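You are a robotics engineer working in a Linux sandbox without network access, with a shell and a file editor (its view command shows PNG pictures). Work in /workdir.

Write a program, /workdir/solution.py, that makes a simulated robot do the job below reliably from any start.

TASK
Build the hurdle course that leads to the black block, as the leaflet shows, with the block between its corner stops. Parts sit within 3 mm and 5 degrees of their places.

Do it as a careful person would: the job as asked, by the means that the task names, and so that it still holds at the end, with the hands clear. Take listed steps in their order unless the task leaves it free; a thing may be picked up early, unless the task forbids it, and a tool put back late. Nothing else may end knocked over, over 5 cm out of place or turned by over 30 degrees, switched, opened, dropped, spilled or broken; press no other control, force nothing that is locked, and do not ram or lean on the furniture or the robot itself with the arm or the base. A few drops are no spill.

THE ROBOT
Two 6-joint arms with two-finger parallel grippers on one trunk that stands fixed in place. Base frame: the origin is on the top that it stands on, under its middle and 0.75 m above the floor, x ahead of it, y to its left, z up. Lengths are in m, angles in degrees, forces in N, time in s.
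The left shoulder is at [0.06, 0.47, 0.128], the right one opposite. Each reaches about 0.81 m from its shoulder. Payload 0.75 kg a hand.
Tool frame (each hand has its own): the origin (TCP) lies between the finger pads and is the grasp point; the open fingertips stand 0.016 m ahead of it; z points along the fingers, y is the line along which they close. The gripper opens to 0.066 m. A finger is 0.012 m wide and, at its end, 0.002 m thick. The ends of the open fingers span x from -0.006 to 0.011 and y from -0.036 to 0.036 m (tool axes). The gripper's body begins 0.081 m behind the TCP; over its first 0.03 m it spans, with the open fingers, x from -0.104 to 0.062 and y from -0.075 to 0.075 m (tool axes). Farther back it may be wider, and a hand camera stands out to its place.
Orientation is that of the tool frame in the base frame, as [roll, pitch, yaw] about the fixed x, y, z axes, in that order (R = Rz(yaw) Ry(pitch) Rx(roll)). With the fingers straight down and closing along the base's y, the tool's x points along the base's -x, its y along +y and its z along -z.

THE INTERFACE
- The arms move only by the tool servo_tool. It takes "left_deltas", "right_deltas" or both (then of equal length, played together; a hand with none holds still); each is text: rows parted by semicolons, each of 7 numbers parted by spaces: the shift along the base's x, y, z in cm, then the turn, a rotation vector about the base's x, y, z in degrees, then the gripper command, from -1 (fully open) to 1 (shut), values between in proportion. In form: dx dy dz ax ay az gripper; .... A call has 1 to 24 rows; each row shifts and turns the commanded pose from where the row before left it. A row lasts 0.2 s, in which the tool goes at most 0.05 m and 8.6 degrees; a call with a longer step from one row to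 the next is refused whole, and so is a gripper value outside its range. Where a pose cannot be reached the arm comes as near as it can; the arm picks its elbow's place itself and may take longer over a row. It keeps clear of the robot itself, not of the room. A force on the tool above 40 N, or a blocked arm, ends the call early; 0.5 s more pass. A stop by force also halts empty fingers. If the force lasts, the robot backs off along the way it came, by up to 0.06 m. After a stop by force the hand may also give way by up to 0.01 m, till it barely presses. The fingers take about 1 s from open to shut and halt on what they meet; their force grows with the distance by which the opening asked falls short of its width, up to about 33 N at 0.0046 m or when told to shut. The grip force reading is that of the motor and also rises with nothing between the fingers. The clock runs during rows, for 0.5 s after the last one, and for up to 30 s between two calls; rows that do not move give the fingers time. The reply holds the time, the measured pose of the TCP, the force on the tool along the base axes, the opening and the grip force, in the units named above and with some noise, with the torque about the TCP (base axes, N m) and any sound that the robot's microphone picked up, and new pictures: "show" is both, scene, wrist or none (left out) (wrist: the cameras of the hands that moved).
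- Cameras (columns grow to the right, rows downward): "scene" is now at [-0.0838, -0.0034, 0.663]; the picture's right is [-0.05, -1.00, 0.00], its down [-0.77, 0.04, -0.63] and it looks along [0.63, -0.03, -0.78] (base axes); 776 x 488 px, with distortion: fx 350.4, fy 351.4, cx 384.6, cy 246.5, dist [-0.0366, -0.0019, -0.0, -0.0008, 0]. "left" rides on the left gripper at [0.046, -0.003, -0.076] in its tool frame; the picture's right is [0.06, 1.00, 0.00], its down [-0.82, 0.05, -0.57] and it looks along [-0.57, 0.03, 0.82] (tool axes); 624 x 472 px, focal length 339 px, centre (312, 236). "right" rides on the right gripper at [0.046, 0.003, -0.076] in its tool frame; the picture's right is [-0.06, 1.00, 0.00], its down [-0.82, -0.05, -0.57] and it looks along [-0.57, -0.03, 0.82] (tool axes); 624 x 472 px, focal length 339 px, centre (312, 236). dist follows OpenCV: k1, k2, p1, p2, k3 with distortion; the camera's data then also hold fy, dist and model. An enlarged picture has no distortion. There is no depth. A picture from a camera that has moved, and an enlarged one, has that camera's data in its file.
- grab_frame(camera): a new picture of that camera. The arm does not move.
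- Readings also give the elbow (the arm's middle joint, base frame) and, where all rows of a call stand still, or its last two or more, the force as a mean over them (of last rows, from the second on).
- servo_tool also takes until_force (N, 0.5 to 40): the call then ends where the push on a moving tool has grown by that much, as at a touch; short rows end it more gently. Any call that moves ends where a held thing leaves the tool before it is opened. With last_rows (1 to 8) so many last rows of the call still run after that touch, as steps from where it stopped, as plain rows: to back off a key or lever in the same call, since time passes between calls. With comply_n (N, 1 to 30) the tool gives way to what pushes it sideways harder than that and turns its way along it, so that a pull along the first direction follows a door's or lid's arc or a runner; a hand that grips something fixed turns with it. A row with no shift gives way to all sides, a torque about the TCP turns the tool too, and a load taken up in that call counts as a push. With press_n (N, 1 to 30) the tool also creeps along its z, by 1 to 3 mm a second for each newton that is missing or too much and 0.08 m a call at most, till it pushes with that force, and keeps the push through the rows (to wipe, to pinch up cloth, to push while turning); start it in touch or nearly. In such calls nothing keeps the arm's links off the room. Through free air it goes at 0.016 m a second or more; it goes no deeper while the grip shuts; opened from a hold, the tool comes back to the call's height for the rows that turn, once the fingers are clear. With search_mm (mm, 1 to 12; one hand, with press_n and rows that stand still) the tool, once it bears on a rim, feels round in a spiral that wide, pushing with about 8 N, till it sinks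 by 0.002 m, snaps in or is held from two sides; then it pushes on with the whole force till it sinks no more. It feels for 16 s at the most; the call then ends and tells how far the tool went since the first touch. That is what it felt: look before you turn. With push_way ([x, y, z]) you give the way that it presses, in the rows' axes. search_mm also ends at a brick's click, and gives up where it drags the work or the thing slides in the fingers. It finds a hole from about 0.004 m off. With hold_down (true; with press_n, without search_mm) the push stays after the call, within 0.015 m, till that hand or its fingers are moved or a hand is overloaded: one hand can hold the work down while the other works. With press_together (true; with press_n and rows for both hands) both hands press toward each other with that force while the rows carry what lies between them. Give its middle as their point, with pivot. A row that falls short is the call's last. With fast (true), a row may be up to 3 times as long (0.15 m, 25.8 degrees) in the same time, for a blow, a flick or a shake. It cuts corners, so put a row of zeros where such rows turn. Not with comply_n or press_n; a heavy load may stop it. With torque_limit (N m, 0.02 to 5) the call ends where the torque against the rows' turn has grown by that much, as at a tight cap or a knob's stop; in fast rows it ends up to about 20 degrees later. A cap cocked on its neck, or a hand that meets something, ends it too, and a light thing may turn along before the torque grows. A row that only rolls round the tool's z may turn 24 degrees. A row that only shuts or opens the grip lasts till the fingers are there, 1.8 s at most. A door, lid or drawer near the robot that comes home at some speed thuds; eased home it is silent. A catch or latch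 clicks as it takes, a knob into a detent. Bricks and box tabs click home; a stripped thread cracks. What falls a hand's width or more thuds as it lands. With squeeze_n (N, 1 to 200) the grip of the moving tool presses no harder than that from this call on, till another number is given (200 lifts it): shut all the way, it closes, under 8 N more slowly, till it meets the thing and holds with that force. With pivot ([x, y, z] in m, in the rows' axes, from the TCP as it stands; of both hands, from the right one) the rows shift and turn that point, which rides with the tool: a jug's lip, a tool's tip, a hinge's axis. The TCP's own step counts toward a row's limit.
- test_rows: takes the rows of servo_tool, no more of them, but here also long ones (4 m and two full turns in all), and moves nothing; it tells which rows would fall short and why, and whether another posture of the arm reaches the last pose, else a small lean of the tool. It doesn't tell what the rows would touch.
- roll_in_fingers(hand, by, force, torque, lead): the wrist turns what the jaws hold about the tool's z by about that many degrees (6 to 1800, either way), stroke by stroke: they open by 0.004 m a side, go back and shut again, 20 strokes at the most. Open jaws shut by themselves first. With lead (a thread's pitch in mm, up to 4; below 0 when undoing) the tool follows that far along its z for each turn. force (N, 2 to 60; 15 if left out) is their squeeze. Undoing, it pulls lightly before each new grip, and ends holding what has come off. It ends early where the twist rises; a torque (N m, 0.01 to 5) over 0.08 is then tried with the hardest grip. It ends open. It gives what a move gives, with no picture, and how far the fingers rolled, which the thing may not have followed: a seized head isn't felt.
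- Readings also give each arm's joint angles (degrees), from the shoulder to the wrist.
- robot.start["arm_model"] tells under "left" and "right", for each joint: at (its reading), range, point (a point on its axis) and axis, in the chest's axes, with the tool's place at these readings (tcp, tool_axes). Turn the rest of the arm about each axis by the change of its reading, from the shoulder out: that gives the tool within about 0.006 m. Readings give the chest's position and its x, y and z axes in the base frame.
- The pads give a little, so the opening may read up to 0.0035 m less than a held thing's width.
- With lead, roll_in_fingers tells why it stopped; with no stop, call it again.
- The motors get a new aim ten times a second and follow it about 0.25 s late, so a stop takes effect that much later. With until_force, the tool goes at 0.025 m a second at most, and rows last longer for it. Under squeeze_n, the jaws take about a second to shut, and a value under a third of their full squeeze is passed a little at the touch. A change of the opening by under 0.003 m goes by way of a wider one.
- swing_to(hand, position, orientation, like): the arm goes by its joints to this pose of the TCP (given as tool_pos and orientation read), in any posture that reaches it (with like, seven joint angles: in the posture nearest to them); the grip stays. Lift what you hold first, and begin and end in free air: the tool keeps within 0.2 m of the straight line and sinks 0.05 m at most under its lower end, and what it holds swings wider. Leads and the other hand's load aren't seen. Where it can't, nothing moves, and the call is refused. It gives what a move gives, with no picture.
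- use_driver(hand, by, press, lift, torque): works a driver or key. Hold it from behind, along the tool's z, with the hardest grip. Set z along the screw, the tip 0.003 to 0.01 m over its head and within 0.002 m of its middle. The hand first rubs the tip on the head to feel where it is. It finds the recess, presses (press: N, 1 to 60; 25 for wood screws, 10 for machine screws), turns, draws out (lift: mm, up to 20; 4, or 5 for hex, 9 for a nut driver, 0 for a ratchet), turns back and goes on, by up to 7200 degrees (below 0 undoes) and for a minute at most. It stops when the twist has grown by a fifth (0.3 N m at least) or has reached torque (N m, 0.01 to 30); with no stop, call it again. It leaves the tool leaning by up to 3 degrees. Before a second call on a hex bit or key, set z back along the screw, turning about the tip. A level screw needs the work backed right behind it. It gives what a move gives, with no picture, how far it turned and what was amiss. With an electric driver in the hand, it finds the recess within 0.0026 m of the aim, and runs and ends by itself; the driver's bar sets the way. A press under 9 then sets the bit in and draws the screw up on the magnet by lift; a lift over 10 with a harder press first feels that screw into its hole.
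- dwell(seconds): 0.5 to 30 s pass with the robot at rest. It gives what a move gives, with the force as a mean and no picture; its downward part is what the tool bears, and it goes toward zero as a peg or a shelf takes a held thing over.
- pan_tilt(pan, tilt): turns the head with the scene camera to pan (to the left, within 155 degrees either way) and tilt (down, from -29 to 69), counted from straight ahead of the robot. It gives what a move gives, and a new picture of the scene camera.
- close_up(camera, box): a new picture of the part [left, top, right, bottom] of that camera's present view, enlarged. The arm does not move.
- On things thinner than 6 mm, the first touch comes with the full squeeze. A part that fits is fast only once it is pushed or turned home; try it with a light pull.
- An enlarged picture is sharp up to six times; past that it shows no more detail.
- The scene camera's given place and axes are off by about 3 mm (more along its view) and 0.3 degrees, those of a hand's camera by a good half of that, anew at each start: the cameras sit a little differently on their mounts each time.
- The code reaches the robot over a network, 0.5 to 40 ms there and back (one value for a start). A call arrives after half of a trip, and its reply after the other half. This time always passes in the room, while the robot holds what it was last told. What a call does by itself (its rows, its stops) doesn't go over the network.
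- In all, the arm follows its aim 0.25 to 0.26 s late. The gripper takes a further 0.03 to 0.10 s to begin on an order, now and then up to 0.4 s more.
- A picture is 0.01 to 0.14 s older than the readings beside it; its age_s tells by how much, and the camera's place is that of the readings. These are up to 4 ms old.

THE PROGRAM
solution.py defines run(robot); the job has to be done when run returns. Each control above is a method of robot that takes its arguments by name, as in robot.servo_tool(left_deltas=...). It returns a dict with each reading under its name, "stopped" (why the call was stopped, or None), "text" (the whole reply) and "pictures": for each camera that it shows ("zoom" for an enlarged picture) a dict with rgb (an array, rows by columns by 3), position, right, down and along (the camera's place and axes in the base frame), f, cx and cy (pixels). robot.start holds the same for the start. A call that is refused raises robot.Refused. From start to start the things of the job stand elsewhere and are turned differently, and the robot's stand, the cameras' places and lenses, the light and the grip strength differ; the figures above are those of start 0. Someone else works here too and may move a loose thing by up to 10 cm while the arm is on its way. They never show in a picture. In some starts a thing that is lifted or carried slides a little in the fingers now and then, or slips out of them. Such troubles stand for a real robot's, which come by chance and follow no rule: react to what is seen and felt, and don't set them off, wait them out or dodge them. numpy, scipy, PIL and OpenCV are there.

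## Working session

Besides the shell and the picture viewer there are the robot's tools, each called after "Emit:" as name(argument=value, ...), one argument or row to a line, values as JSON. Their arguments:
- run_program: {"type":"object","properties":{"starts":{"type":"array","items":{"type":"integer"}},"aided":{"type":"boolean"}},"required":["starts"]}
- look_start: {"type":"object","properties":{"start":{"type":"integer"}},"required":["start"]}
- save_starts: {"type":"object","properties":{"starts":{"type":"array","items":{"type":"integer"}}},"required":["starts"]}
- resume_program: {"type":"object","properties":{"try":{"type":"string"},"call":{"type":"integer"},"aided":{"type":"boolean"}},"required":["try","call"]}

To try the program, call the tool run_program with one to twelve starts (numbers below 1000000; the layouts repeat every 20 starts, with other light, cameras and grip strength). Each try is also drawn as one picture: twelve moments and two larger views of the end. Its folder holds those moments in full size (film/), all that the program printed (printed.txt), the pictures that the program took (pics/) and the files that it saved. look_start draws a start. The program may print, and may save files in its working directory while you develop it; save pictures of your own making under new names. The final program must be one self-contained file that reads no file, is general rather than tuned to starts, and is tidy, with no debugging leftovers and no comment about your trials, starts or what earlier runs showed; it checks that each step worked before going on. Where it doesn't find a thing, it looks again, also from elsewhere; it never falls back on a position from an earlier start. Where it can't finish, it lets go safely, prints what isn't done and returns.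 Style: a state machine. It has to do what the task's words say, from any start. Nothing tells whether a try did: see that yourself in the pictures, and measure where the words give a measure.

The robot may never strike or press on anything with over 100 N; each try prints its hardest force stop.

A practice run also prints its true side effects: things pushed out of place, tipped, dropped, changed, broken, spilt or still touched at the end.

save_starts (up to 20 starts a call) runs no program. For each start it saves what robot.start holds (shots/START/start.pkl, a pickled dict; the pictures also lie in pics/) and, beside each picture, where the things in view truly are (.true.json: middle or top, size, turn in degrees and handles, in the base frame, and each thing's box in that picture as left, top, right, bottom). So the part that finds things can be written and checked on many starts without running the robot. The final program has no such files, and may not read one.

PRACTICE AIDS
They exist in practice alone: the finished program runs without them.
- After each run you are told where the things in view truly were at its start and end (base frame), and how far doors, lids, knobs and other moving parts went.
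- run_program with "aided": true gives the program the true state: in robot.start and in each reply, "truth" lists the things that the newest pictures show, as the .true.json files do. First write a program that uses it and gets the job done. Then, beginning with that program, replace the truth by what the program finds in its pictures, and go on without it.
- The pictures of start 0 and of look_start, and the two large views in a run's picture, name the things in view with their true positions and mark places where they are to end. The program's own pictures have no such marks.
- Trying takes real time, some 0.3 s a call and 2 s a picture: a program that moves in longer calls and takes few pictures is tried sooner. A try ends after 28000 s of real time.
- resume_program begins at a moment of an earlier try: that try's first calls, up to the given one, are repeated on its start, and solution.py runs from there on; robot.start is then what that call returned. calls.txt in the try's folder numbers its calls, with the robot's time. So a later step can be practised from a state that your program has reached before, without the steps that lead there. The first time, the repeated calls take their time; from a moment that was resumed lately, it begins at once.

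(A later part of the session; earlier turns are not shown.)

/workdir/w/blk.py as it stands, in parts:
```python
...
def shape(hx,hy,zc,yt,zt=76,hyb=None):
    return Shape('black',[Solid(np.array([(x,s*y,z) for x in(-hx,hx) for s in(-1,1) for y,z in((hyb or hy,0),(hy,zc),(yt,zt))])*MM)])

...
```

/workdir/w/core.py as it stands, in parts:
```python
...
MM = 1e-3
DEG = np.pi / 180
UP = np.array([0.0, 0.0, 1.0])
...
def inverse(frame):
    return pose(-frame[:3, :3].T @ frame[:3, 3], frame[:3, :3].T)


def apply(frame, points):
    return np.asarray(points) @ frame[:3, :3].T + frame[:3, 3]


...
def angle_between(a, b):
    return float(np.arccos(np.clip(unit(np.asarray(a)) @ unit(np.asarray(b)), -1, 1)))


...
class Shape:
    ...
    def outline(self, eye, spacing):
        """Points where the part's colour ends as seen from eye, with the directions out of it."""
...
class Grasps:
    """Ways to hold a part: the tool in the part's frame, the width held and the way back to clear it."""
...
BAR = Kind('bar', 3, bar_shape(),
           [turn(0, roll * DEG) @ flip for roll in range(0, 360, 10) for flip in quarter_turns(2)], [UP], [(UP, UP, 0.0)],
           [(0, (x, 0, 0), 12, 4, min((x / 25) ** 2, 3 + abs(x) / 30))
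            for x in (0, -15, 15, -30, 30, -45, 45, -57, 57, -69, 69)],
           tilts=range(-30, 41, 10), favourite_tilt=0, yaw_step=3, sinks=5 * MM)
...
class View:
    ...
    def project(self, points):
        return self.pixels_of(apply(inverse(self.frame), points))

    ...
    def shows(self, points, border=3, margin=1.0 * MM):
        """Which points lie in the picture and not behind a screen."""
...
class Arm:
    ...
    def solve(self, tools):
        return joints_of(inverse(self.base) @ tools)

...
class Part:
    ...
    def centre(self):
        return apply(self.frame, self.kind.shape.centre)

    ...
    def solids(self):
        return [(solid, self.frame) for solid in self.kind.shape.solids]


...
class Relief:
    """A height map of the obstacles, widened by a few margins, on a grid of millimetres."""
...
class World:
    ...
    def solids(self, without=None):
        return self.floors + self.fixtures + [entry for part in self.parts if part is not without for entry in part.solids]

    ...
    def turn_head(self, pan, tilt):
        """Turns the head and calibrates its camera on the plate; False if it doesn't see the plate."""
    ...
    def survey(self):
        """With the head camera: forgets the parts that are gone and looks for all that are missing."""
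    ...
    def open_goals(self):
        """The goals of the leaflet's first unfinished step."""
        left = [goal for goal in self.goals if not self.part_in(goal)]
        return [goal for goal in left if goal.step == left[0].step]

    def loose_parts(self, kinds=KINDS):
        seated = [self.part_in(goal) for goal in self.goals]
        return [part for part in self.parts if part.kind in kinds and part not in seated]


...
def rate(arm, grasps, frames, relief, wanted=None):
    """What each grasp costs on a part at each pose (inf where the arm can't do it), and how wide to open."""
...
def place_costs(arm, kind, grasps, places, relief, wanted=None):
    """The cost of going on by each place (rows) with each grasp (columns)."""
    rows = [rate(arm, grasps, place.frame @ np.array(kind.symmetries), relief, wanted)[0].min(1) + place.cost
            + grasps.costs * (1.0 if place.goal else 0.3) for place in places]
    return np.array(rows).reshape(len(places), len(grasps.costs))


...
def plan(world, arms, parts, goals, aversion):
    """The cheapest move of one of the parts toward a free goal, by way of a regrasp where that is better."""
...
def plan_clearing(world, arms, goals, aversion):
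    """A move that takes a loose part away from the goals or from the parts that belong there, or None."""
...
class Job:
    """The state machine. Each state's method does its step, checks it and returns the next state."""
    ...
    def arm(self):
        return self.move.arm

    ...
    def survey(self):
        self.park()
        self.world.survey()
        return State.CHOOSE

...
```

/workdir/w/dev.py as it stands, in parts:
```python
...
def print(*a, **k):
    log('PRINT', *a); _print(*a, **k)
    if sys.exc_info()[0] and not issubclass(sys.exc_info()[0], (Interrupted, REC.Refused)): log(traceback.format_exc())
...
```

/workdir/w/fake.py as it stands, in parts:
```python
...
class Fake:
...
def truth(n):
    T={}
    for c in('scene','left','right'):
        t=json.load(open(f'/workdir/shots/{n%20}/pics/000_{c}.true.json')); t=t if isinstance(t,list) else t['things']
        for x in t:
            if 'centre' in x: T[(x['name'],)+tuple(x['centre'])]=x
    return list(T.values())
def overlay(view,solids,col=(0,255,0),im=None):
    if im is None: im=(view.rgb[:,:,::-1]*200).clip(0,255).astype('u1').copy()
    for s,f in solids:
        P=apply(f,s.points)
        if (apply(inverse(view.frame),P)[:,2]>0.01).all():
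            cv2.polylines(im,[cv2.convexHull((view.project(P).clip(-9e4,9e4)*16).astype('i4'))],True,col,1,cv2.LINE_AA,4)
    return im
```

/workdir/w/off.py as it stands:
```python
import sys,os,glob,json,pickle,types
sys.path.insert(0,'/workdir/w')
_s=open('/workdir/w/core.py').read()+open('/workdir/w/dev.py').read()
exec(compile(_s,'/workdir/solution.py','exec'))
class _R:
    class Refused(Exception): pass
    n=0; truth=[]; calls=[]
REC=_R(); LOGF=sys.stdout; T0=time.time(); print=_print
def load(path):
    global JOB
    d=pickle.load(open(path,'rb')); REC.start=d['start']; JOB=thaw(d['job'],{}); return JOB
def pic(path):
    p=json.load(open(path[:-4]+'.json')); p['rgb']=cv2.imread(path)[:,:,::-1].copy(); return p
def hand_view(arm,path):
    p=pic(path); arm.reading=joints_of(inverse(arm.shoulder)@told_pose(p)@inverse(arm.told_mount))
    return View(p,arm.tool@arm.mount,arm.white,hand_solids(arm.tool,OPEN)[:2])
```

Emit:
run_program(
  starts=[40,41,43,45,46,47,48,51,52,53,55,56],
)

```text
start 40: the program ran to its end; ended at 23 s after 28 calls; force stops 0; side effects: none; picture: runs/012_start40/film.png
truly, at the start (base frame, m): corner stop middle [0.427, -0.225, 0.023], turned -97.0 degrees; corner stop middle [0.419, -0.287, 0.023], turned -97.0 degrees; corner stop middle [0.411, -0.351, 0.023], turned -97.0 degrees; corner stop middle [0.501, -0.397, 0.007], turned -27.0 degrees; block middle [0.484, -0.062, 0.038], turned -154.0 degrees; hurdle post middle [0.459, 0.472, 0.067], turned -101.0 degrees; hurdle post middle [0.39, 0.485, 0.067], turned -101.0 degrees; striped bar middle [0.23, -0.366, 0.014], turned 93.0 degrees; hurdle post middle [0.443, 0.388, 0.053], turned -101.0 degrees; hurdle post middle [0.374, 0.401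, 0.053], turned -101.0 degrees; striped bar middle [0.281, -0.488, 0.006], turned 117.0 degrees; hurdle post middle [0.49, 0.04, 0.03], turned 174.0 degrees; hurdle post middle [0.324, 0.371, 0.038], turned 137.0 degrees; striped bar middle [0.548, -0.36, 0.006], turned -2.0 degrees; start cone middle [0.533, -0.184, 0.023], turned -164.0 degrees; course plate middle [0.33, 0.05, 0.009], turned -90.0 degrees
truly, at the end (base frame, m): corner stop middle [0.427, -0.225, 0.023], turned -97.0 degrees; corner stop middle [0.419, -0.287, 0.023], turned -97.0 degrees; corner stop middle [0.411, -0.351, 0.023], turned -97.0 degrees; corner stop middle [0.501, -0.397, 0.007], turned -27.0 degrees; block middle [0.484, -0.062, 0.038], turned -154.0 degrees; hurdle post middle [0.459, 0.472, 0.067], turned -101.0 degrees; hurdle post middle [0.39, 0.485, 0.067], turned -101.0 degrees; striped bar middle [0.23, -0.366, 0.014], turned 93.0 degrees; hurdle post middle [0.443, 0.388, 0.053], turned -101.0 degrees; hurdle post middle [0.374, 0.401, 0.053], turned -101.0 degrees; striped bar middle [0.281, -0.488, 0.006], turned 117.0 degrees; hurdle post middle [0.49, 0.04, 0.03], turned 174.0 degrees; hurdle post middle [0.324, 0.371, 0.038], turned 137.0 degrees; striped bar middle [0.548, -0.36, 0.006], turned -2.0 degrees; start cone middle [0.533, -0.184, 0.023], turned -164.0 degrees

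start 41: the program ran to its end; ended at 24 s after 28 calls; force stops 0; side effects: none; picture: runs/012_start41/film.png
truly, at the start (base frame, m): corner stop middle [0.431, -0.142, 0.007], turned -21.0 degrees; corner stop middle [0.416, -0.294, 0.023], turned -88.0 degrees; corner stop middle [0.418, -0.358, 0.023], turned -88.0 degrees; corner stop middle [0.421, -0.421, 0.023], turned -88.0 degrees; block middle [0.445, -0.007, 0.038], turned -93.0 degrees; hurdle post middle [0.412, 0.412, 0.067], turned -101.0 degrees; hurdle post middle [0.343, 0.426, 0.067], turned -101.0 degrees; striped bar middle [0.192, -0.225, 0.014], turned -170.0 degrees; hurdle post middle [0.395, 0.329, 0.053], turned -101.0 degrees; hurdle post middle [0.327, 0.342, 0.053], turned -101.0 degrees; striped bar middle [0.279, -0.338, 0.014], turned -5.0 degrees; hurdle post middle [0.192, 0.266, 0.038], turned 171.0 degrees; hurdle post middle [0.445, -0.097, 0.03], turned -26.0 degrees; striped bar middle [0.447, -0.517, 0.006], turned -60.0 degrees; start cone middle [0.261, -0.471, 0.023], turned -28.0 degrees; course parts board middle [0.312, 0.345, 0.01], turned -101.0 degrees
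truly, at the end (base frame, m): corner stop middle [0.431, -0.142, 0.007], turned -21.0 degrees; corner stop middle [0.416, -0.294, 0.023], turned -88.0 degrees; corner stop middle [0.418, -0.358, 0.023], turned -88.0 degrees; corner stop middle [0.421, -0.421, 0.023], turned -88.0 degrees; block middle [0.445, -0.007, 0.038], turned -93.0 degrees; hurdle post middle [0.412, 0.412, 0.067], turned -101.0 degrees; hurdle post middle [0.343, 0.426, 0.067], turned -101.0 degrees; striped bar middle [0.192, -0.225, 0.014], turned -170.0 degrees; hurdle post middle [0.395, 0.329, 0.053], turned -101.0 degrees; hurdle post middle [0.327, 0.342, 0.053], turned -101.0 degrees; striped bar middle [0.279, -0.338, 0.014], turned -5.0 degrees; hurdle post middle [0.192, 0.266, 0.038], turned 171.0 degrees; hurdle post middle [0.445, -0.097, 0.03], turned -26.0 degrees; striped bar middle [0.447, -0.517, 0.006], turned -60.0 degrees; start cone middle [0.261, -0.471, 0.023], turned -28.0 degrees

start 43: the program ran to its end; ended at 22 s after 28 calls; force stops 0; side effects: none; picture: runs/012_start43/film.png
truly, at the start (base frame, m): corner stop middle [0.414, -0.106, 0.007], turned 130.0 degrees; corner stop middle [0.418, -0.256, 0.023], turned -90.0 degrees; corner stop middle [0.418, -0.32, 0.023], turned -90.0 degrees; corner stop middle [0.423, -0.405, 0.015], turned 91.0 degrees; block middle [0.442, -0.002, 0.038], turned 131.0 degrees; hurdle post middle [0.393, 0.48, 0.067], turned -89.0 degrees; hurdle post middle [0.323, 0.479, 0.067], turned -89.0 degrees; striped bar middle [0.372, -0.149, 0.014], turned 179.0 degrees; hurdle post middle [0.394, 0.395, 0.053], turned -89.0 degrees; hurdle post middle [0.324, 0.394, 0.053], turned -89.0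 degrees; striped bar middle [0.52, -0.252, 0.01], turned 67.0 degrees; hurdle post middle [0.267, 0.391, 0.038], turned -155.0 degrees; hurdle post middle [0.206, 0.389, 0.038], turned 164.0 degrees; striped bar middle [0.306, -0.351, 0.014], turned -77.0 degrees; start cone middle [0.277, -0.22, 0.031], turned 77.0 degrees; drink bottle cap middle [0.581, -0.414, 0.228], turned -65.0 degrees
truly, at the end (base frame, m): corner stop middle [0.414, -0.106, 0.007], turned 130.0 degrees; corner stop middle [0.418, -0.256, 0.023], turned -90.0 degrees; corner stop middle [0.418, -0.32, 0.023], turned -90.0 degrees; corner stop middle [0.423, -0.405, 0.015], turned 91.0 degrees; block middle [0.442, -0.002, 0.038], turned 131.0 degrees; hurdle post middle [0.393, 0.48, 0.067], turned -89.0 degrees; hurdle post middle [0.323, 0.479, 0.067], turned -89.0 degrees; striped bar middle [0.372, -0.149, 0.014], turned 179.0 degrees; hurdle post middle [0.394, 0.395, 0.053], turned -89.0 degrees; hurdle post middle [0.324, 0.394, 0.053], turned -89.0 degrees; striped bar middle [0.52, -0.252, 0.01], turned 67.0 degrees; hurdle post middle [0.267, 0.391, 0.038], turned -155.0 degrees; hurdle post middle [0.206, 0.389, 0.038], turned 164.0 degrees; striped bar middle [0.306, -0.351, 0.014], turned -77.0 degrees; start cone middle [0.277, -0.22, 0.031], turned 77.0 degrees

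start 45: the program ran to its end; ended at 22 s after 28 calls; force stops 0; side effects: none; picture: runs/012_start45/film.png
truly, at the start (base frame, m): corner stop middle [0.398, -0.193, 0.023], turned -83.0 degrees; corner stop middle [0.406, -0.256, 0.023], turned -83.0 degrees; corner stop middle [0.414, -0.319, 0.023], turned -83.0 degrees; corner stop middle [0.421, -0.382, 0.023], turned -83.0 degrees; block middle [0.446, 0.12, 0.038], turned -131.0 degrees; hurdle post middle [0.41, 0.465, 0.067], turned -90.0 degrees; hurdle post middle [0.34, 0.465, 0.067], turned -90.0 degrees; striped bar middle [0.491, -0.261, 0.006], turned -2.0 degrees; hurdle post middle [0.41, 0.38, 0.053], turned -90.0 degrees; hurdle post middle [0.34, 0.38, 0.053], turned -90.0 degrees; striped bar middle [0.389, -0.446, 0.012], turned -169.0 degrees; hurdle post middle [0.279, 0.316, 0.038], turned 60.0 degrees; hurdle post middle [0.305, 0.594, 0.03], turned -44.0 degrees; striped bar middle [0.238, -0.357, 0.014], turned -125.0 degrees; start cone middle [0.593, -0.266, 0.023], turned 176.0 degrees; drink bottle cap middle [0.581, -0.414, 0.228], turned -65.0 degrees
truly, at the end (base frame, m): corner stop middle [0.398, -0.193, 0.023], turned -83.0 degrees; corner stop middle [0.406, -0.256, 0.023], turned -83.0 degrees; corner stop middle [0.414, -0.319, 0.023], turned -83.0 degrees; corner stop middle [0.421, -0.382, 0.023], turned -83.0 degrees; block middle [0.446, 0.12, 0.038], turned -131.0 degrees; hurdle post middle [0.41, 0.465, 0.067], turned -90.0 degrees; hurdle post middle [0.34, 0.465, 0.067], turned -90.0 degrees; striped bar middle [0.491, -0.261, 0.006], turned -2.0 degrees; hurdle post middle [0.41, 0.38, 0.053], turned -90.0 degrees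; hurdle post middle [0.34, 0.38, 0.053], turned -90.0 degrees; striped bar middle [0.389, -0.446, 0.012], turned -169.0 degrees; hurdle post middle [0.279, 0.316, 0.038], turned 60.0 degrees; hurdle post middle [0.305, 0.594, 0.03], turned -44.0 degrees; striped bar middle [0.238, -0.357, 0.014], turned -125.0 degrees; start cone middle [0.593, -0.266, 0.023], turned 176.0 degrees

start 46: the program ran to its end; ended at 24 s after 28 calls; force stops 0; side effects: none; picture: runs/012_start46/film.png
truly, at the start (base frame, m): corner stop middle [0.418, -0.293, 0.023], turned -90.0 degrees; corner stop middle [0.418, -0.356, 0.023], turned -90.0 degrees; corner stop middle [0.42, -0.504, 0.018], turned -15.0 degrees; corner stop middle [0.494, -0.598, 0.007], turned 78.0 degrees; block middle [0.436, -0.123, 0.038], turned -163.0 degrees; hurdle post middle [0.411, 0.365, 0.067], turned -94.0 degrees; hurdle post middle [0.341, 0.37, 0.067], turned -94.0 degrees; striped bar middle [0.285, -0.285, 0.02], turned -90.0 degrees; hurdle post middle [0.404, 0.28, 0.053], turned -94.0 degrees; hurdle post middle [0.335, 0.285, 0.053], turned -94.0 degrees; striped bar middle [0.263, -0.446, 0.014], turned 93.0 degrees; hurdle post middle [0.333, 0.327, 0.038], turned -132.0 degrees; hurdle post middle [0.443, 0.19, 0.038], turned 24.0 degrees; striped bar middle [0.285, -0.395, 0.02], turned -90.0 degrees; start cone middle [0.342, -0.57, 0.023], turned 100.0 degrees; course plate middle [0.28, -0.05, 0.009], turned -90.0 degrees
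truly, at the end (base frame, m): corner stop middle [0.418, -0.293, 0.023], turned -90.0 degrees; corner stop middle [0.418, -0.356, 0.023], turned -90.0 degrees; corner stop middle [0.42, -0.504, 0.018], turned -15.0 degrees; corner stop middle [0.494, -0.598, 0.007], turned 78.0 degrees; block middle [0.436, -0.123, 0.038], turned -163.0 degrees; hurdle post middle [0.411, 0.365, 0.067], turned -94.0 degrees; hurdle post middle [0.341, 0.37, 0.067], turned -94.0 degrees; striped bar middle [0.285, -0.285, 0.02], turned -90.0 degrees; hurdle post middle [0.404, 0.28, 0.053], turned -94.0 degrees; hurdle post middle [0.335, 0.285, 0.053], turned -94.0 degrees; striped bar middle [0.263, -0.446, 0.014], turned 93.0 degrees; hurdle post middle [0.333, 0.327, 0.038], turned -132.0 degrees; hurdle post middle [0.443, 0.19, 0.038], turned 24.0 degrees; striped bar middle [0.285, -0.395, 0.02], turned -90.0 degrees; start cone middle [0.342, -0.57, 0.023], turned 100.0 degrees

start 47: the program ran to its end; ended at 22 s after 28 calls; force stops 0; side effects: none; picture: runs/012_start47/film.png
truly, at the start (base frame, m): corner stop middle [0.418, -0.193, 0.023], turned -90.0 degrees; corner stop middle [0.418, -0.256, 0.023], turned -90.0 degrees; corner stop middle [0.418, -0.32, 0.023], turned -90.0 degrees; corner stop middle [0.459, -0.436, 0.007], turned -89.0 degrees; block middle [0.438, -0.044, 0.038], turned 116.0 degrees; hurdle post middle [0.41, 0.465, 0.067], turned -90.0 degrees; hurdle post middle [0.34, 0.465, 0.067], turned -90.0 degrees; striped bar middle [0.195, -0.171, 0.014], turned 128.0 degrees; hurdle post middle [0.41, 0.38, 0.053], turned -90.0 degrees; hurdle post middle [0.34, 0.38, 0.053], turned -90.0 degrees; striped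 bar middle [0.301, -0.476, 0.006], turned 130.0 degrees; hurdle post middle [0.451, 0.145, 0.03], turned -90.0 degrees; hurdle post middle [0.262, 0.527, 0.03], turned -30.0 degrees; striped bar middle [0.476, -0.299, 0.006], turned -2.0 degrees; start cone middle [0.329, -0.336, 0.031], turned -112.0 degrees; drink bottle cap middle [0.581, -0.414, 0.228], turned -65.0 degrees
truly, at the end (base frame, m): corner stop middle [0.418, -0.193, 0.023], turned -90.0 degrees; corner stop middle [0.418, -0.256, 0.023], turned -90.0 degrees; corner stop middle [0.418, -0.32, 0.023], turned -90.0 degrees; corner stop middle [0.459, -0.436, 0.007], turned -89.0 degrees; block middle [0.438, -0.044, 0.038], turned 116.0 degrees; hurdle post middle [0.41, 0.465, 0.067], turned -90.0 degrees; hurdle post middle [0.34, 0.465, 0.067], turned -90.0 degrees; striped bar middle [0.195, -0.171, 0.014], turned 128.0 degrees; hurdle post middle [0.41, 0.38, 0.053], turned -90.0 degrees; hurdle post middle [0.34, 0.38, 0.053], turned -90.0 degrees; striped bar middle [0.301, -0.476, 0.006], turned 130.0 degrees; hurdle post middle [0.451, 0.145, 0.03], turned -90.0 degrees; hurdle post middle [0.262, 0.527, 0.03], turned -30.0 degrees; striped bar middle [0.476, -0.299, 0.006], turned -2.0 degrees; start cone middle [0.329, -0.336, 0.031], turned -112.0 degrees

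start 48: the program ran to its end; ended at 24 s after 28 calls; force stops 0; side effects: none; picture: runs/012_start48/film.png
truly, at the start (base frame, m): corner stop middle [0.413, -0.175, 0.007], turned -79.0 degrees; corner stop middle [0.368, -0.356, 0.023], turned -90.0 degrees; corner stop middle [0.368, -0.42, 0.023], turned -90.0 degrees; corner stop middle [0.368, -0.483, 0.023], turned -90.0 degrees; block middle [0.394, -0.007, 0.038], turned -18.0 degrees; hurdle post middle [0.34, 0.376, 0.067], turned -91.0 degrees; hurdle post middle [0.27, 0.377, 0.067], turned -91.0 degrees; striped bar middle [0.218, -0.255, 0.014], turned -83.0 degrees; hurdle post middle [0.339, 0.291, 0.053], turned -91.0 degrees; hurdle post middle [0.269, 0.292, 0.053], turned -91.0 degrees; striped bar middle [0.202, -0.538, 0.012], turned 15.0 degrees; hurdle post middle [0.167, 0.32, 0.038], turned 158.0 degrees; hurdle post middle [0.202, 0.425, 0.038], turned 121.0 degrees; striped bar middle [0.442, -0.409, 0.006], turned 169.0 degrees; start cone middle [0.371, -0.599, 0.023], turned -21.0 degrees; course plate middle [0.23, -0.05, 0.009], turned -90.0 degrees
truly, at the end (base frame, m): corner stop middle [0.413, -0.175, 0.007], turned -79.0 degrees; corner stop middle [0.368, -0.356, 0.023], turned -90.0 degrees; corner stop middle [0.368, -0.42, 0.023], turned -90.0 degrees; corner stop middle [0.368, -0.483, 0.023], turned -90.0 degrees; block middle [0.394, -0.007, 0.038], turned -18.0 degrees; hurdle post middle [0.34, 0.376, 0.067], turned -91.0 degrees; hurdle post middle [0.27, 0.377, 0.067], turned -91.0 degrees; striped bar middle [0.218, -0.255, 0.014], turned -83.0 degrees; hurdle post middle [0.339, 0.291, 0.053], turned -91.0 degrees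; hurdle post middle [0.269, 0.292, 0.053], turned -91.0 degrees; striped bar middle [0.202, -0.538, 0.012], turned 15.0 degrees; hurdle post middle [0.167, 0.32, 0.038], turned 158.0 degrees; hurdle post middle [0.202, 0.425, 0.038], turned 121.0 degrees; striped bar middle [0.442, -0.409, 0.006], turned 169.0 degrees; start cone middle [0.371, -0.599, 0.023], turned -21.0 degrees

start 51: the program ran to its end; ended at 25 s after 28 calls; force stops 0; side effects: none; picture: runs/012_start51/film.png
truly, at the start (base frame, m): corner stop middle [0.468, -0.193, 0.023], turned -90.0 degrees; corner stop middle [0.468, -0.256, 0.023], turned -90.0 degrees; corner stop middle [0.468, -0.32, 0.023], turned -90.0 degrees; corner stop middle [0.488, -0.484, 0.007], turned 28.0 degrees; block middle [0.493, 0.078, 0.038], turned -94.0 degrees; hurdle post middle [0.44, 0.48, 0.067], turned -86.0 degrees; hurdle post middle [0.37, 0.474, 0.067], turned -85.0 degrees; striped bar middle [0.331, -0.335, 0.014], turned -88.0 degrees; hurdle post middle [0.447, 0.395, 0.053], turned -86.0 degrees; hurdle post middle [0.377, 0.389, 0.053], turned -85.0 degrees; striped bar middle [0.315, -0.44, 0.012], turned -176.0 degrees; hurdle post middle [0.292, 0.445, 0.038], turned -60.0 degrees; hurdle post middle [0.506, 0.215, 0.03], turned 180.0 degrees; striped bar middle [0.53, -0.306, 0.006], turned -174.0 degrees; start cone middle [0.244, -0.287, 0.031], turned 85.0 degrees; course plate middle [0.33, 0.05, 0.009], turned -90.0 degrees
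truly, at the end (base frame, m): corner stop middle [0.468, -0.193, 0.023], turned -90.0 degrees; corner stop middle [0.468, -0.256, 0.023], turned -90.0 degrees; corner stop middle [0.468, -0.32, 0.023], turned -90.0 degrees; corner stop middle [0.488, -0.484, 0.007], turned 28.0 degrees; block middle [0.493, 0.078, 0.038], turned -94.0 degrees; hurdle post middle [0.44, 0.48, 0.067], turned -86.0 degrees; hurdle post middle [0.37, 0.474, 0.067], turned -85.0 degrees; striped bar middle [0.331, -0.335, 0.014], turned -88.0 degrees; hurdle post middle [0.447, 0.395, 0.053], turned -86.0 degrees; hurdle post middle [0.377, 0.389, 0.053], turned -85.0 degrees; striped bar middle [0.315, -0.44, 0.012], turned -176.0 degrees; hurdle post middle [0.292, 0.445, 0.038], turned -60.0 degrees; hurdle post middle [0.506, 0.215, 0.03], turned 180.0 degrees; striped bar middle [0.53, -0.306, 0.006], turned -174.0 degrees; start cone middle [0.244, -0.287, 0.031], turned 85.0 degrees

start 52: the program ran to its end; ended at 22 s after 28 calls; force stops 0; side effects: none; picture: runs/012_start52/film.png
truly, at the start (base frame, m): corner stop middle [0.414, -0.187, 0.023], turned -87.0 degrees; corner stop middle [0.418, -0.25, 0.023], turned -87.0 degrees; corner stop middle [0.421, -0.314, 0.023], turned -87.0 degrees; corner stop middle [0.424, -0.377, 0.023], turned -87.0 degrees; block middle [0.427, 0.134, 0.038], turned -171.0 degrees; hurdle post middle [0.364, 0.496, 0.067], turned -88.0 degrees; hurdle post middle [0.294, 0.493, 0.067], turned -88.0 degrees; striped bar middle [0.247, -0.435, 0.012], turned -7.0 degrees; hurdle post middle [0.368, 0.411, 0.053], turned -88.0 degrees; hurdle post middle [0.298, 0.408, 0.053], turned -88.0 degrees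; striped bar middle [0.371, -0.405, 0.014], turned 176.0 degrees; hurdle post middle [0.182, 0.362, 0.038], turned 72.0 degrees; hurdle post middle [0.403, 0.391, 0.038], turned -11.0 degrees; striped bar middle [0.488, -0.103, 0.006], turned -167.0 degrees; start cone middle [0.396, -0.084, 0.023], turned -119.0 degrees; drink bottle cap middle [0.581, -0.414, 0.228], turned -65.0 degrees
truly, at the end (base frame, m): corner stop middle [0.414, -0.187, 0.023], turned -87.0 degrees; corner stop middle [0.418, -0.25, 0.023], turned -87.0 degrees; corner stop middle [0.421, -0.314, 0.023], turned -87.0 degrees; corner stop middle [0.424, -0.377, 0.023], turned -87.0 degrees; block middle [0.427, 0.134, 0.038], turned -171.0 degrees; hurdle post middle [0.364, 0.496, 0.067], turned -88.0 degrees; hurdle post middle [0.294, 0.493, 0.067], turned -88.0 degrees; striped bar middle [0.247, -0.435, 0.012], turned -7.0 degrees; hurdle post middle [0.368, 0.411, 0.053], turned -88.0 degrees; hurdle post middle [0.298, 0.408, 0.053], turned -88.0 degrees; striped bar middle [0.371, -0.405, 0.014], turned 176.0 degrees; hurdle post middle [0.182, 0.362, 0.038], turned 72.0 degrees; hurdle post middle [0.403, 0.391, 0.038], turned -11.0 degrees; striped bar middle [0.488, -0.103, 0.006], turned -167.0 degrees; start cone middle [0.396, -0.084, 0.023], turned -119.0 degrees

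start 53: the program ran to its end; ended at 25 s after 28 calls; force stops 0; side effects: none; picture: runs/012_start53/film.png
truly, at the start (base frame, m): corner stop middle [0.468, -0.243, 0.023], turned -90.0 degrees; corner stop middle [0.468, -0.306, 0.023], turned -90.0 degrees; corner stop middle [0.468, -0.37, 0.023], turned -90.0 degrees; corner stop middle [0.464, -0.506, 0.007], turned 107.0 degrees; block middle [0.498, -0.092, 0.038], turned -146.0 degrees; hurdle post middle [0.455, 0.421, 0.067], turned -94.0 degrees; hurdle post middle [0.385, 0.426, 0.067], turned -94.0 degrees; striped bar middle [0.24, -0.232, 0.014], turned 134.0 degrees; hurdle post middle [0.449, 0.336, 0.053], turned -94.0 degrees; hurdle post middle [0.379, 0.341, 0.053], turned -94.0 degrees; striped bar middle [0.362, -0.491, 0.006], turned -100.0 degrees; hurdle post middle [0.345, 0.298, 0.038], turned -140.0 degrees; hurdle post middle [0.253, 0.319, 0.038], turned 44.0 degrees; striped bar middle [0.36, -0.311, 0.014], turned 177.0 degrees; start cone middle [0.522, -0.506, 0.023], turned -167.0 degrees; course plate middle [0.33, 0.0, 0.009], turned -90.0 degrees
truly, at the end (base frame, m): corner stop middle [0.468, -0.243, 0.023], turned -90.0 degrees; corner stop middle [0.468, -0.306, 0.023], turned -90.0 degrees; corner stop middle [0.468, -0.37, 0.023], turned -90.0 degrees; corner stop middle [0.464, -0.506, 0.007], turned 107.0 degrees; block middle [0.498, -0.092, 0.038], turned -146.0 degrees; hurdle post middle [0.455, 0.421, 0.067], turned -94.0 degrees; hurdle post middle [0.385, 0.426, 0.067], turned -94.0 degrees; striped bar middle [0.24, -0.232, 0.014], turned 134.0 degrees; hurdle post middle [0.449, 0.336, 0.053], turned -94.0 degrees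; hurdle post middle [0.379, 0.341, 0.053], turned -94.0 degrees; striped bar middle [0.362, -0.491, 0.006], turned -100.0 degrees; hurdle post middle [0.345, 0.298, 0.038], turned -140.0 degrees; hurdle post middle [0.253, 0.319, 0.038], turned 44.0 degrees; striped bar middle [0.36, -0.311, 0.014], turned 177.0 degrees; start cone middle [0.522, -0.506, 0.023], turned -167.0 degrees

start 55: the program ran to its end; ended at 22 s after 28 calls; force stops 0; side effects: none; picture: runs/012_start55/film.png
truly, at the start (base frame, m): corner stop middle [0.468, -0.193, 0.023], turned -90.0 degrees; corner stop middle [0.468, -0.256, 0.023], turned -90.0 degrees; corner stop middle [0.468, -0.32, 0.023], turned -90.0 degrees; corner stop middle [0.525, -0.458, 0.007], turned 81.0 degrees; block middle [0.497, -0.033, 0.038], turned -7.0 degrees; hurdle post middle [0.458, 0.493, 0.067], turned -89.0 degrees; hurdle post middle [0.388, 0.491, 0.067], turned -88.0 degrees; striped bar middle [0.335, -0.185, 0.02], turned -90.0 degrees; hurdle post middle [0.461, 0.408, 0.053], turned -88.0 degrees; hurdle post middle [0.391, 0.406, 0.053], turned -88.0 degrees; striped bar middle [0.352, -0.135, 0.01], turned 99.0 degrees; hurdle post middle [0.495, 0.174, 0.03], turned -94.0 degrees; hurdle post middle [0.333, 0.499, 0.038], turned -45.0 degrees; striped bar middle [0.326, -0.466, 0.01], turned 151.0 degrees; start cone middle [0.366, -0.349, 0.031], turned -135.0 degrees; course parts board middle [0.376, 0.405, 0.01], turned -88.0 degrees
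truly, at the end (base frame, m): corner stop middle [0.468, -0.193, 0.023], turned -90.0 degrees; corner stop middle [0.468, -0.256, 0.023], turned -90.0 degrees; corner stop middle [0.468, -0.32, 0.023], turned -90.0 degrees; corner stop middle [0.525, -0.458, 0.007], turned 81.0 degrees; block middle [0.497, -0.033, 0.038], turned -7.0 degrees; hurdle post middle [0.458, 0.493, 0.067], turned -89.0 degrees; hurdle post middle [0.388, 0.491, 0.067], turned -88.0 degrees; striped bar middle [0.335, -0.185, 0.02], turned -90.0 degrees; hurdle post middle [0.461, 0.408, 0.053], turned -88.0 degrees; hurdle post middle [0.391, 0.406, 0.053], turned -88.0 degrees; striped bar middle [0.352, -0.135, 0.01], turned 99.0 degrees; hurdle post middle [0.495, 0.174, 0.03], turned -94.0 degrees; hurdle post middle [0.333, 0.499, 0.038], turned -45.0 degrees; striped bar middle [0.326, -0.466, 0.01], turned 151.0 degrees; start cone middle [0.366, -0.349, 0.031], turned -135.0 degrees

start 56: the program ran to its end; ended at 24 s after 28 calls; force stops 0; side effects: none; picture: runs/012_start56/film.png
truly, at the start (base frame, m): corner stop middle [0.418, -0.243, 0.023], turned -90.0 degrees; corner stop middle [0.418, -0.306, 0.023], turned -90.0 degrees; corner stop middle [0.418, -0.37, 0.023], turned -90.0 degrees; corner stop middle [0.418, -0.433, 0.023], turned -90.0 degrees; block middle [0.441, 0.062, 0.038], turned 29.0 degrees; hurdle post middle [0.378, 0.428, 0.067], turned -95.0 degrees; hurdle post middle [0.308, 0.434, 0.067], turned -95.0 degrees; striped bar middle [0.297, -0.18, 0.006], turned 87.0 degrees; hurdle post middle [0.37, 0.343, 0.053], turned -95.0 degrees; hurdle post middle [0.3, 0.349, 0.053], turned -95.0 degrees; striped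 bar middle [0.437, -0.145, 0.01], turned 149.0 degrees; hurdle post middle [0.218, 0.423, 0.038], turned 106.0 degrees; hurdle post middle [0.25, 0.324, 0.038], turned 31.0 degrees; striped bar middle [0.316, -0.488, 0.006], turned 84.0 degrees; start cone middle [0.349, -0.419, 0.031], turned -15.0 degrees; course plate middle [0.28, 0.0, 0.009], turned -90.0 degrees
truly, at the end (base frame, m): corner stop middle [0.418, -0.243, 0.023], turned -90.0 degrees; corner stop middle [0.418, -0.306, 0.023], turned -90.0 degrees; corner stop middle [0.418, -0.37, 0.023], turned -90.0 degrees; corner stop middle [0.418, -0.433, 0.023], turned -90.0 degrees; block middle [0.441, 0.062, 0.038], turned 29.0 degrees; hurdle post middle [0.378, 0.428, 0.067], turned -95.0 degrees; hurdle post middle [0.308, 0.434, 0.067], turned -95.0 degrees; striped bar middle [0.297, -0.18, 0.006], turned 87.0 degrees; hurdle post middle [0.37, 0.343, 0.053], turned -95.0 degrees; hurdle post middle [0.3, 0.349, 0.053], turned -95.0 degrees; striped bar middle [0.437, -0.145, 0.01], turned 149.0 degrees; hurdle post middle [0.218, 0.423, 0.038], turned 106.0 degrees; hurdle post middle [0.25, 0.324, 0.038], turned 31.0 degrees; striped bar middle [0.316, -0.488, 0.006], turned 84.0 degrees; start cone middle [0.349, -0.419, 0.031], turned -15.0 degrees
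```

```bash
cd /workdir/w && cat > tp2.py <<'E'
from off import *
import fake
def get(n):
    f=glob.glob(f'/workdir/runs/012_start{n}/st/*CALIBRATE.pkl')
    if f: return load(f[0])
    import off
    R=fake.Fake(n); J=off.JOB=Job(R); J.world.turn_head(0,52); J.world.survey(); return J
def desc(T,arm): return 'lean %.0f side %.0f q %s'%(angle_between(T[:3,2],-UP)/DEG,np.arcsin(T[2,1])/DEG,(arm.solve(T)/DEG).round().astype(int)[[2,4]])
def cmp(n,W):
    T=fake.truth(n); off=np.r_[W.plate[:2,3]-(np.round((W.plate[:2,3]-[.03,0])/.05)*.05+[.03,0]),0]
    for p in W.parts:
        x=min(T,key=lambda x:np.linalg.norm(p.centre-off-x['centre'])); e=(p.centre-off-x['centre'])/MM; tilt=angle_between(p.frame[:3,2],UP)/DEG
        if np.linalg.norm(e)>3.5 or (p.kind is not BAR and abs(tilt-x['tilt'])>6): print('   ERR %s %s e=%s tilt %.0f/%d'%(p.kind.name,p.centre.round(3),e.round(1),tilt,x['tilt']))
if __name__=='__main__':
  for n in map(int,sys.argv[1:]):
    J=get(n); W=J.world; print('==',n%20,len(W.parts),'floors',len(W.floors),'fix',len(W.fixtures)); cmp(n,W); zero=lambda a,t:0
    for it in range(40):
        goals=W.open_goals()
        if not goals: break
        kind=goals[0].kind; t=time.time()
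        m=plan(W,J.arms,W.loose_parts([kind]),goals,zero)
        if m is None:
            print('  NO PLAN',kind.name,[p.centre.round(3) for p in W.loose_parts([kind])]); m=plan_clearing(W,J.arms,goals,zero)
            if m is None: print('  STUCK'); W.goals=[g for g in W.goals if g not in goals]; continue
        kind=m.part.kind; rel=Relief(W.solids(m.part)); g=kind.grasps; one=Grasps(*(a[m.grasp:m.grasp+1] for a in(g.frames,g.widths,g.backs,g.costs)))
        c=place_costs(m.arm,kind,one,m.places,rel)[:,0]; pl=m.places[c.argmin()]; fr=pl.frame@np.array(kind.symmetries); cc,oo=rate(m.arm,one,fr,rel); T=fr[cc.argmin()]@one.frames[0]
        if m.cost>4 or not pl.goal: print('  %-12s %s cost %.1f %.0fs w%.0f pick %s -> %s %s'%(kind.name,m.arm.side[0],m.cost,time.time()-t,one.widths[0]/MM,desc(m.tool,m.arm),'GOAL' if pl.goal else 'spot%s up%s'%(pl.frame[:3,3].round(2),pl.frame[2,:3].round(1)),desc(T,m.arm)))
        m.part.frame=pl.frame if pl.goal else pl.settled
E
(timeout 560 python tp2.py 40 41 22 43 24 45 46 47 48 29 > l1 2>&1 &  timeout 560 python tp2.py 30 51 52 53 34 55 56 37 38 39 > l2 2>&1; wait); cat l1 l2 | cut -c1-170
```

```text
== 0 15 floors 16 fix 7
   ERR green post [0.507 0.042 0.011] e=[ 18.5   2.7 -19.5] tilt 93/0
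   ERR bar [ 0.231 -0.365  0.015] e=[3.3 0.9 0.6] tilt 1/9
  corner stop  r cost 4.4 0s w38 pick lean 10 side 0 q [82 74] -> GOAL lean 30 side 0 q [77 72]
  NO PLAN green post [array([0.507, 0.042, 0.011])]
  STUCK
  start cone   r cost 8.3 25s w26 pick lean 25 side -0 q [88 38] -> spot[0.11 0.01 0.01] up[0. 0. 1.] lean 25 side -0 q [99 47]
== 1 15 floors 16 fix 7
   ERR corner stop [ 0.424 -0.14   0.016] e=[-7.1  1.6  9.3] tilt 73/40
  corner stop  r cost 11.8 17s w12 pick lean 9 side 5 q [84 64] -> spot[0.24 0.01 0.02] up[0. 1. 0.] lean 10 side -0 q [82 61]
  corner stop  r cost 6.3 0s w12 pick lean 50 side -0 q [110  41] -> GOAL lean 40 side 0 q [119  45]
  green post   r cost 5.4 8s w18 pick lean 0 side 0 q [62 76] -> spot[ 0.12 -0.11  0.01] up[0. 0. 1.] lean 0 side 0 q [112  56]
[   0   73]   sight 342 0.84 rot[ 0.2  0.  -0.2] mm[ 5.8 -0.6 -8.2]
== 2 15 floors 16 fix 7
   ERR green post [0.507 0.301 0.018] e=[ 16.6  10.1 -20. ] tilt 89/0
   ERR corner stop [ 0.478 -0.487  0.007] e=[-55.4 -63.6   1.4] tilt 40/0
  green post   l cost 14.7 10s w18 pick lean 12 side -6 q [87 62] -> spot[0.36 0.41 0.02] up[0. 1. 0.] lean 10 side -0 q [124  58]
  green post   l cost 6.0 0s w18 pick lean 40 side -0 q [153  36] -> GOAL lean 50 side 0 q [115  46]
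  start cone   r cost 8.3 23s w26 pick lean 25 side -0 q [92 36] -> spot[0.14 0.1  0.01] up[0. 0. 1.] lean 25 side -0 q [79 44]
  bar          r cost 5.3 70s w12 pick lean 0 side -0 q [112  52] -> spot[0.16 0.07 0.01] up[0. 0. 1.] lean 0 side -0 q [73 69]
== 3 15 floors 16 fix 7
   ERR corner stop [ 0.423 -0.404  0.023] e=[  2.1 -80.2  -0.3] tilt 126/0
  NO PLAN corner stop [array([ 0.423, -0.404,  0.023])]
  bar          r cost 5.3 69s w12 pick lean 0 side 0 q [101  58] -> spot[0.11 0.13 0.01] up[0. 0. 1.] lean 0 side -0 q [51 79]
  NO PLAN corner stop [array([ 0.423, -0.404,  0.023])]
  STUCK
  start cone   r cost 8.4 19s w26 pick lean 25 side 0 q [133  39] -> spot[ 0.09 -0.15  0.01] up[0. 0. 1.] lean 25 side -0 q [130  47]
[   0  304]   sight 251 0.62 rot[-0.2  0.2  0.3] mm[3.4 1.  0.2]
== 4 15 floors 16 fix 7
== 5 15 floors 16 fix 7
  start cone   r cost 8.3 18s w26 pick lean 25 side -0 q [82 39] -> spot[ 0.09 -0.15  0.01] up[0. 0. 1.] lean 25 side 0 q [134  41]
== 6 15 floors 16 fix 7
   ERR blue post [0.416 0.37  0.067] e=[0.8 3.7 0.1] tilt 180/0
   ERR start cone [ 0.35  -0.568  0.023] e=[ 3.6  0.3 -0.2] tilt 0/0
   ERR corner stop [ 0.427 -0.5    0.018] e=[2.6 2.  0.1] tilt 89/32
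   ERR corner stop [ 0.506 -0.599  0.008] e=[ 8.  -2.1  0.6] tilt 52/40
   ERR bar [ 0.293 -0.395  0.018] e=[ 3.3 -1.1 -1.5] tilt 0/5
  corner stop  r cost 8.8 16s w28 pick lean 49 side -32 q [92 91] -> GOAL lean 50 side 0 q [131  46]
  blue post    l cost 14.7 9s w18 pick lean 50 side 0 q [116  70] -> spot[0.08 0.24 0.01] up[0. 1. 0.] lean 40 side -0 q [134  71]
  blue post    l cost 6.1 0s w18 pick lean 40 side -0 q [155  54] -> GOAL lean 50 side 0 q [85 32]
== 7 15 floors 16 fix 7
  corner stop  r cost 6.4 0s w28 pick lean 34 side -27 q [85 88] -> GOAL lean 10 side 0 q [75 77]
  start cone   r cost 8.3 20s w26 pick lean 25 side -0 q [139  36] -> spot[ 0.09 -0.15  0.01] up[0. 0. 1.] lean 25 side -0 q [134  39]
  NO PLAN bar [array([ 0.482, -0.3  ,  0.006])]
  STUCK
== 8 15 floors 16 fix 7
  corner stop  r cost 7.6 15s w38 pick lean 18 side 0 q [96 55] -> spot[ 0.33 -0.28  0.02] up[-0.5 -0.5  0.8] lean 20 side 0 q [113  67]
[   0  460]   sight 287 0.71 rot[-0.1 -0.   0.1] mm[ 2.9 -0.4 -5. ]
== 9 15 floors 16 fix 7
  green post   l cost 4.7 0s w18 pick lean 40 side 0 q [46 42] -> GOAL lean 40 side 0 q [100  48]
  start cone   r cost 14.7 19s w26 pick lean 17 side -17 q [85 62] -> spot[0.12 0.12 0.01] up[0.7 0.7 0. ] lean 35 side -0 q [69 55]
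  start cone   l cost 7.4 23s w26 pick lean 45 side -0 q [142  36] -> GOAL lean 45 side 0 q [98 73]
[   0    1]   sight 277 0.69 rot[-0.1  0.   0. ] mm[-2.1  1.   4.7]
== 10 15 floors 16 fix 7
  corner stop  r cost 14.4 17s w12 pick lean 41 side -0 q [130  59] -> spot[0.24 0.05 0.03] up[ 0.9  0.  -0.3] lean 30 side -0 q [63 76]
  corner stop  l cost 6.3 0s w12 pick lean 50 side -0 q [124  40] -> GOAL lean 40 side 0 q [63 39]
  block        l cost 4.6 1s w51 pick lean 10 side 0 q [73 63] -> spot[ 0.11 -0.13  0.  ] up[0. 0. 1.] lean 10 side 0 q [51 73]
== 11 15 floors 16 fix 7
  start cone   r cost 8.3 26s w26 pick lean 25 side 0 q [149  36] -> spot[ 0.16 -0.07  0.01] up[0. 0. 1.] lean 25 side -0 q [114  47]
== 12 15 floors 16 fix 7
  start cone   l cost 6.5 0s w26 pick lean 25 side -0 q [46 60] -> GOAL lean 25 side 0 q [117  57]
  NO PLAN bar [array([ 0.488, -0.103,  0.007])]
  STUCK
== 13 15 floors 16 fix 7
   ERR corner stop [ 0.462 -0.503  0.015] e=[-5.5  5.4  8.2] tilt 113/40
  corner stop  r cost 14.0 16s w28 pick lean 43 side 25 q [96 78] -> spot[ 0.42 -0.34  0.02] up[-0.5 -0.5  0.8] lean 55 side 27 q [127  57]
  block        l cost 7.9 2s w51 pick lean 40 side 0 q [45 41] -> spot[ 0.14 -0.21  0.  ] up[0. 0. 1.] lean 40 side -0 q [60 35]
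  start cone   r cost 6.0 0s w26 pick lean 25 side -0 q [91 62] -> GOAL lean 25 side 0 q [39 60]
[   0  135]   sight 290 0.71 rot[-0.2  0.  -0.2] mm[ 2.9  5.  -3.8]
== 14 15 floors 16 fix 7
   ERR start cone [ 0.485 -0.378  0.023] e=[ 3.6  0.2 -0.2] tilt 0/0
   ERR corner stop [ 0.397 -0.397  0.019] e=[2.2 0.9 0.8] tilt 116/32
  NO PLAN corner stop [array([ 0.397, -0.397,  0.019])]
  block        r cost 4.5 15s w51 pick lean 10 side -0 q [51 77] -> spot[ 0.09 -0.18  0.  ] up[0. 0. 1.] lean 10 side -0 q [120  66]
  NO PLAN corner stop [array([ 0.397, -0.397,  0.019])]
  start cone   r cost 8.4 37s w26 pick lean 25 side 0 q [111  42] -> spot[0.31 0.05 0.03] up[0. 0. 1.] lean 25 side -0 q [76 48]
  NO PLAN corner stop [array([ 0.397, -0.397,  0.019])]
  STUCK
  NO PLAN start cone [array([0.31 , 0.05 , 0.041])]
  STUCK
  NO PLAN bar [array([ 0.214, -0.251,  0.014])]
Traceback (most recent call last):
  File "/workdir/w/tp2.py", line 23, in <module>
    print('  NO PLAN',kind.name,[p.centre.round(3) for p in W.loose_parts([kind])]); m=plan_clearing(W,J.arms,goals,zero)
                                                                                       ~~~~~~~~~~~~~^^^^^^^^^^^^^^^^^^^^^
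  File "/workdir/solution.py", line 1626, in plan_clearing
    places = [place for place in waystations(world, relief, part, arms)
                                 ~~~~~~~~~~~^^^^^^^^^^^^^^^^^^^^^^^^^^^
  File "/workdir/solution.py", line 1565, in waystations
    direct = {arm: place_costs(arm, kind, kind.grasps, ends, relief).min(0) for arm in arms}
                   ~~~~~~~~~~~~~~~~~~~~~~~~~~~~~~~~~~~~~~~~~~~~~~~~~~~~~^^^
ValueError: zero-size array to reduction operation minimum which has no identity
```

```bash
cd /workdir/w && cat > v1.py <<'E'
from tp2 import *
ims=[]
for n,c in ((40,(.5,.04)),(22,(.5,.3)),(41,(.43,-.14)),(43,(.423,-.404)),(53,(.464,-.5)),(34,(.397,-.397)),(47,(.48,-.3)),(52,(.488,-.103)),(46,(.42,-.5))):
    J=get(n); W=J.world; p=min(W.parts,key=lambda p:np.linalg.norm(p.centre[:2]-c)); v=p.view
    im=(np.sqrt(v.rgb[:,:,::-1].clip(0))*220).clip(0,255).astype('u1').copy()
    fake.overlay(v,W.floors[1:]+W.fixtures,(255,255,0),im)
    pts,_=p.kind.shape.outline(apply(inverse(p.frame),v.eye),1*MM); P=apply(p.frame,pts)
    for u,k in zip(v.project(P),v.shows(P)): cv2.circle(im,(int(u[0]),int(u[1])),1,(0,160,0) if k else (255,0,255),-1)
    im=im[:488,:776] if p.kind is BAR else cv2.resize(im[94:394,150:626],(776,488))
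    cv2.putText(im,str(n%20),(10,40),0,1.3,(0,0,255),3); ims.append(cv2.resize(im,(520,327),interpolation=cv2.INTER_AREA))
cv2.imwrite('a.png',np.vstack([np.hstack(ims[k:k+3]) for k in (0,3,6)]))
E
python v1.py >/dev/null; python - <<'E'
import sys; sys.path.insert(0,'/workdir/w')
import os; os.chdir('/workdir/w')
from fake import truth
for n in (3,14,6,9,10,18,15):
    print(n,[(t['centre'],t['tilt'],t['yaw']) for t in truth(n) if t['name']=='corner stop' and abs(t['centre'][2]-.023)>.001])
E
```

```text
3 [([0.414, -0.106, 0.007], 40, 130.0)]
14 [([0.393, -0.401, 0.018], 32, 80.0)]
6 [([0.42, -0.504, 0.018], 32, -15.0), ([0.494, -0.598, 0.007], 40, 78.0)]
9 [([0.456, -0.407, 0.022], 3, -165.0), ([0.46, -0.447, 0.018], 32, 41.0)]
10 [([0.41, -0.117, 0.007], 40, 85.0), ([0.376, -0.492, 0.014], 180, 101.0)]
18 [([0.468, -0.431, 0.008], 38, 1.0)]
15 []
```

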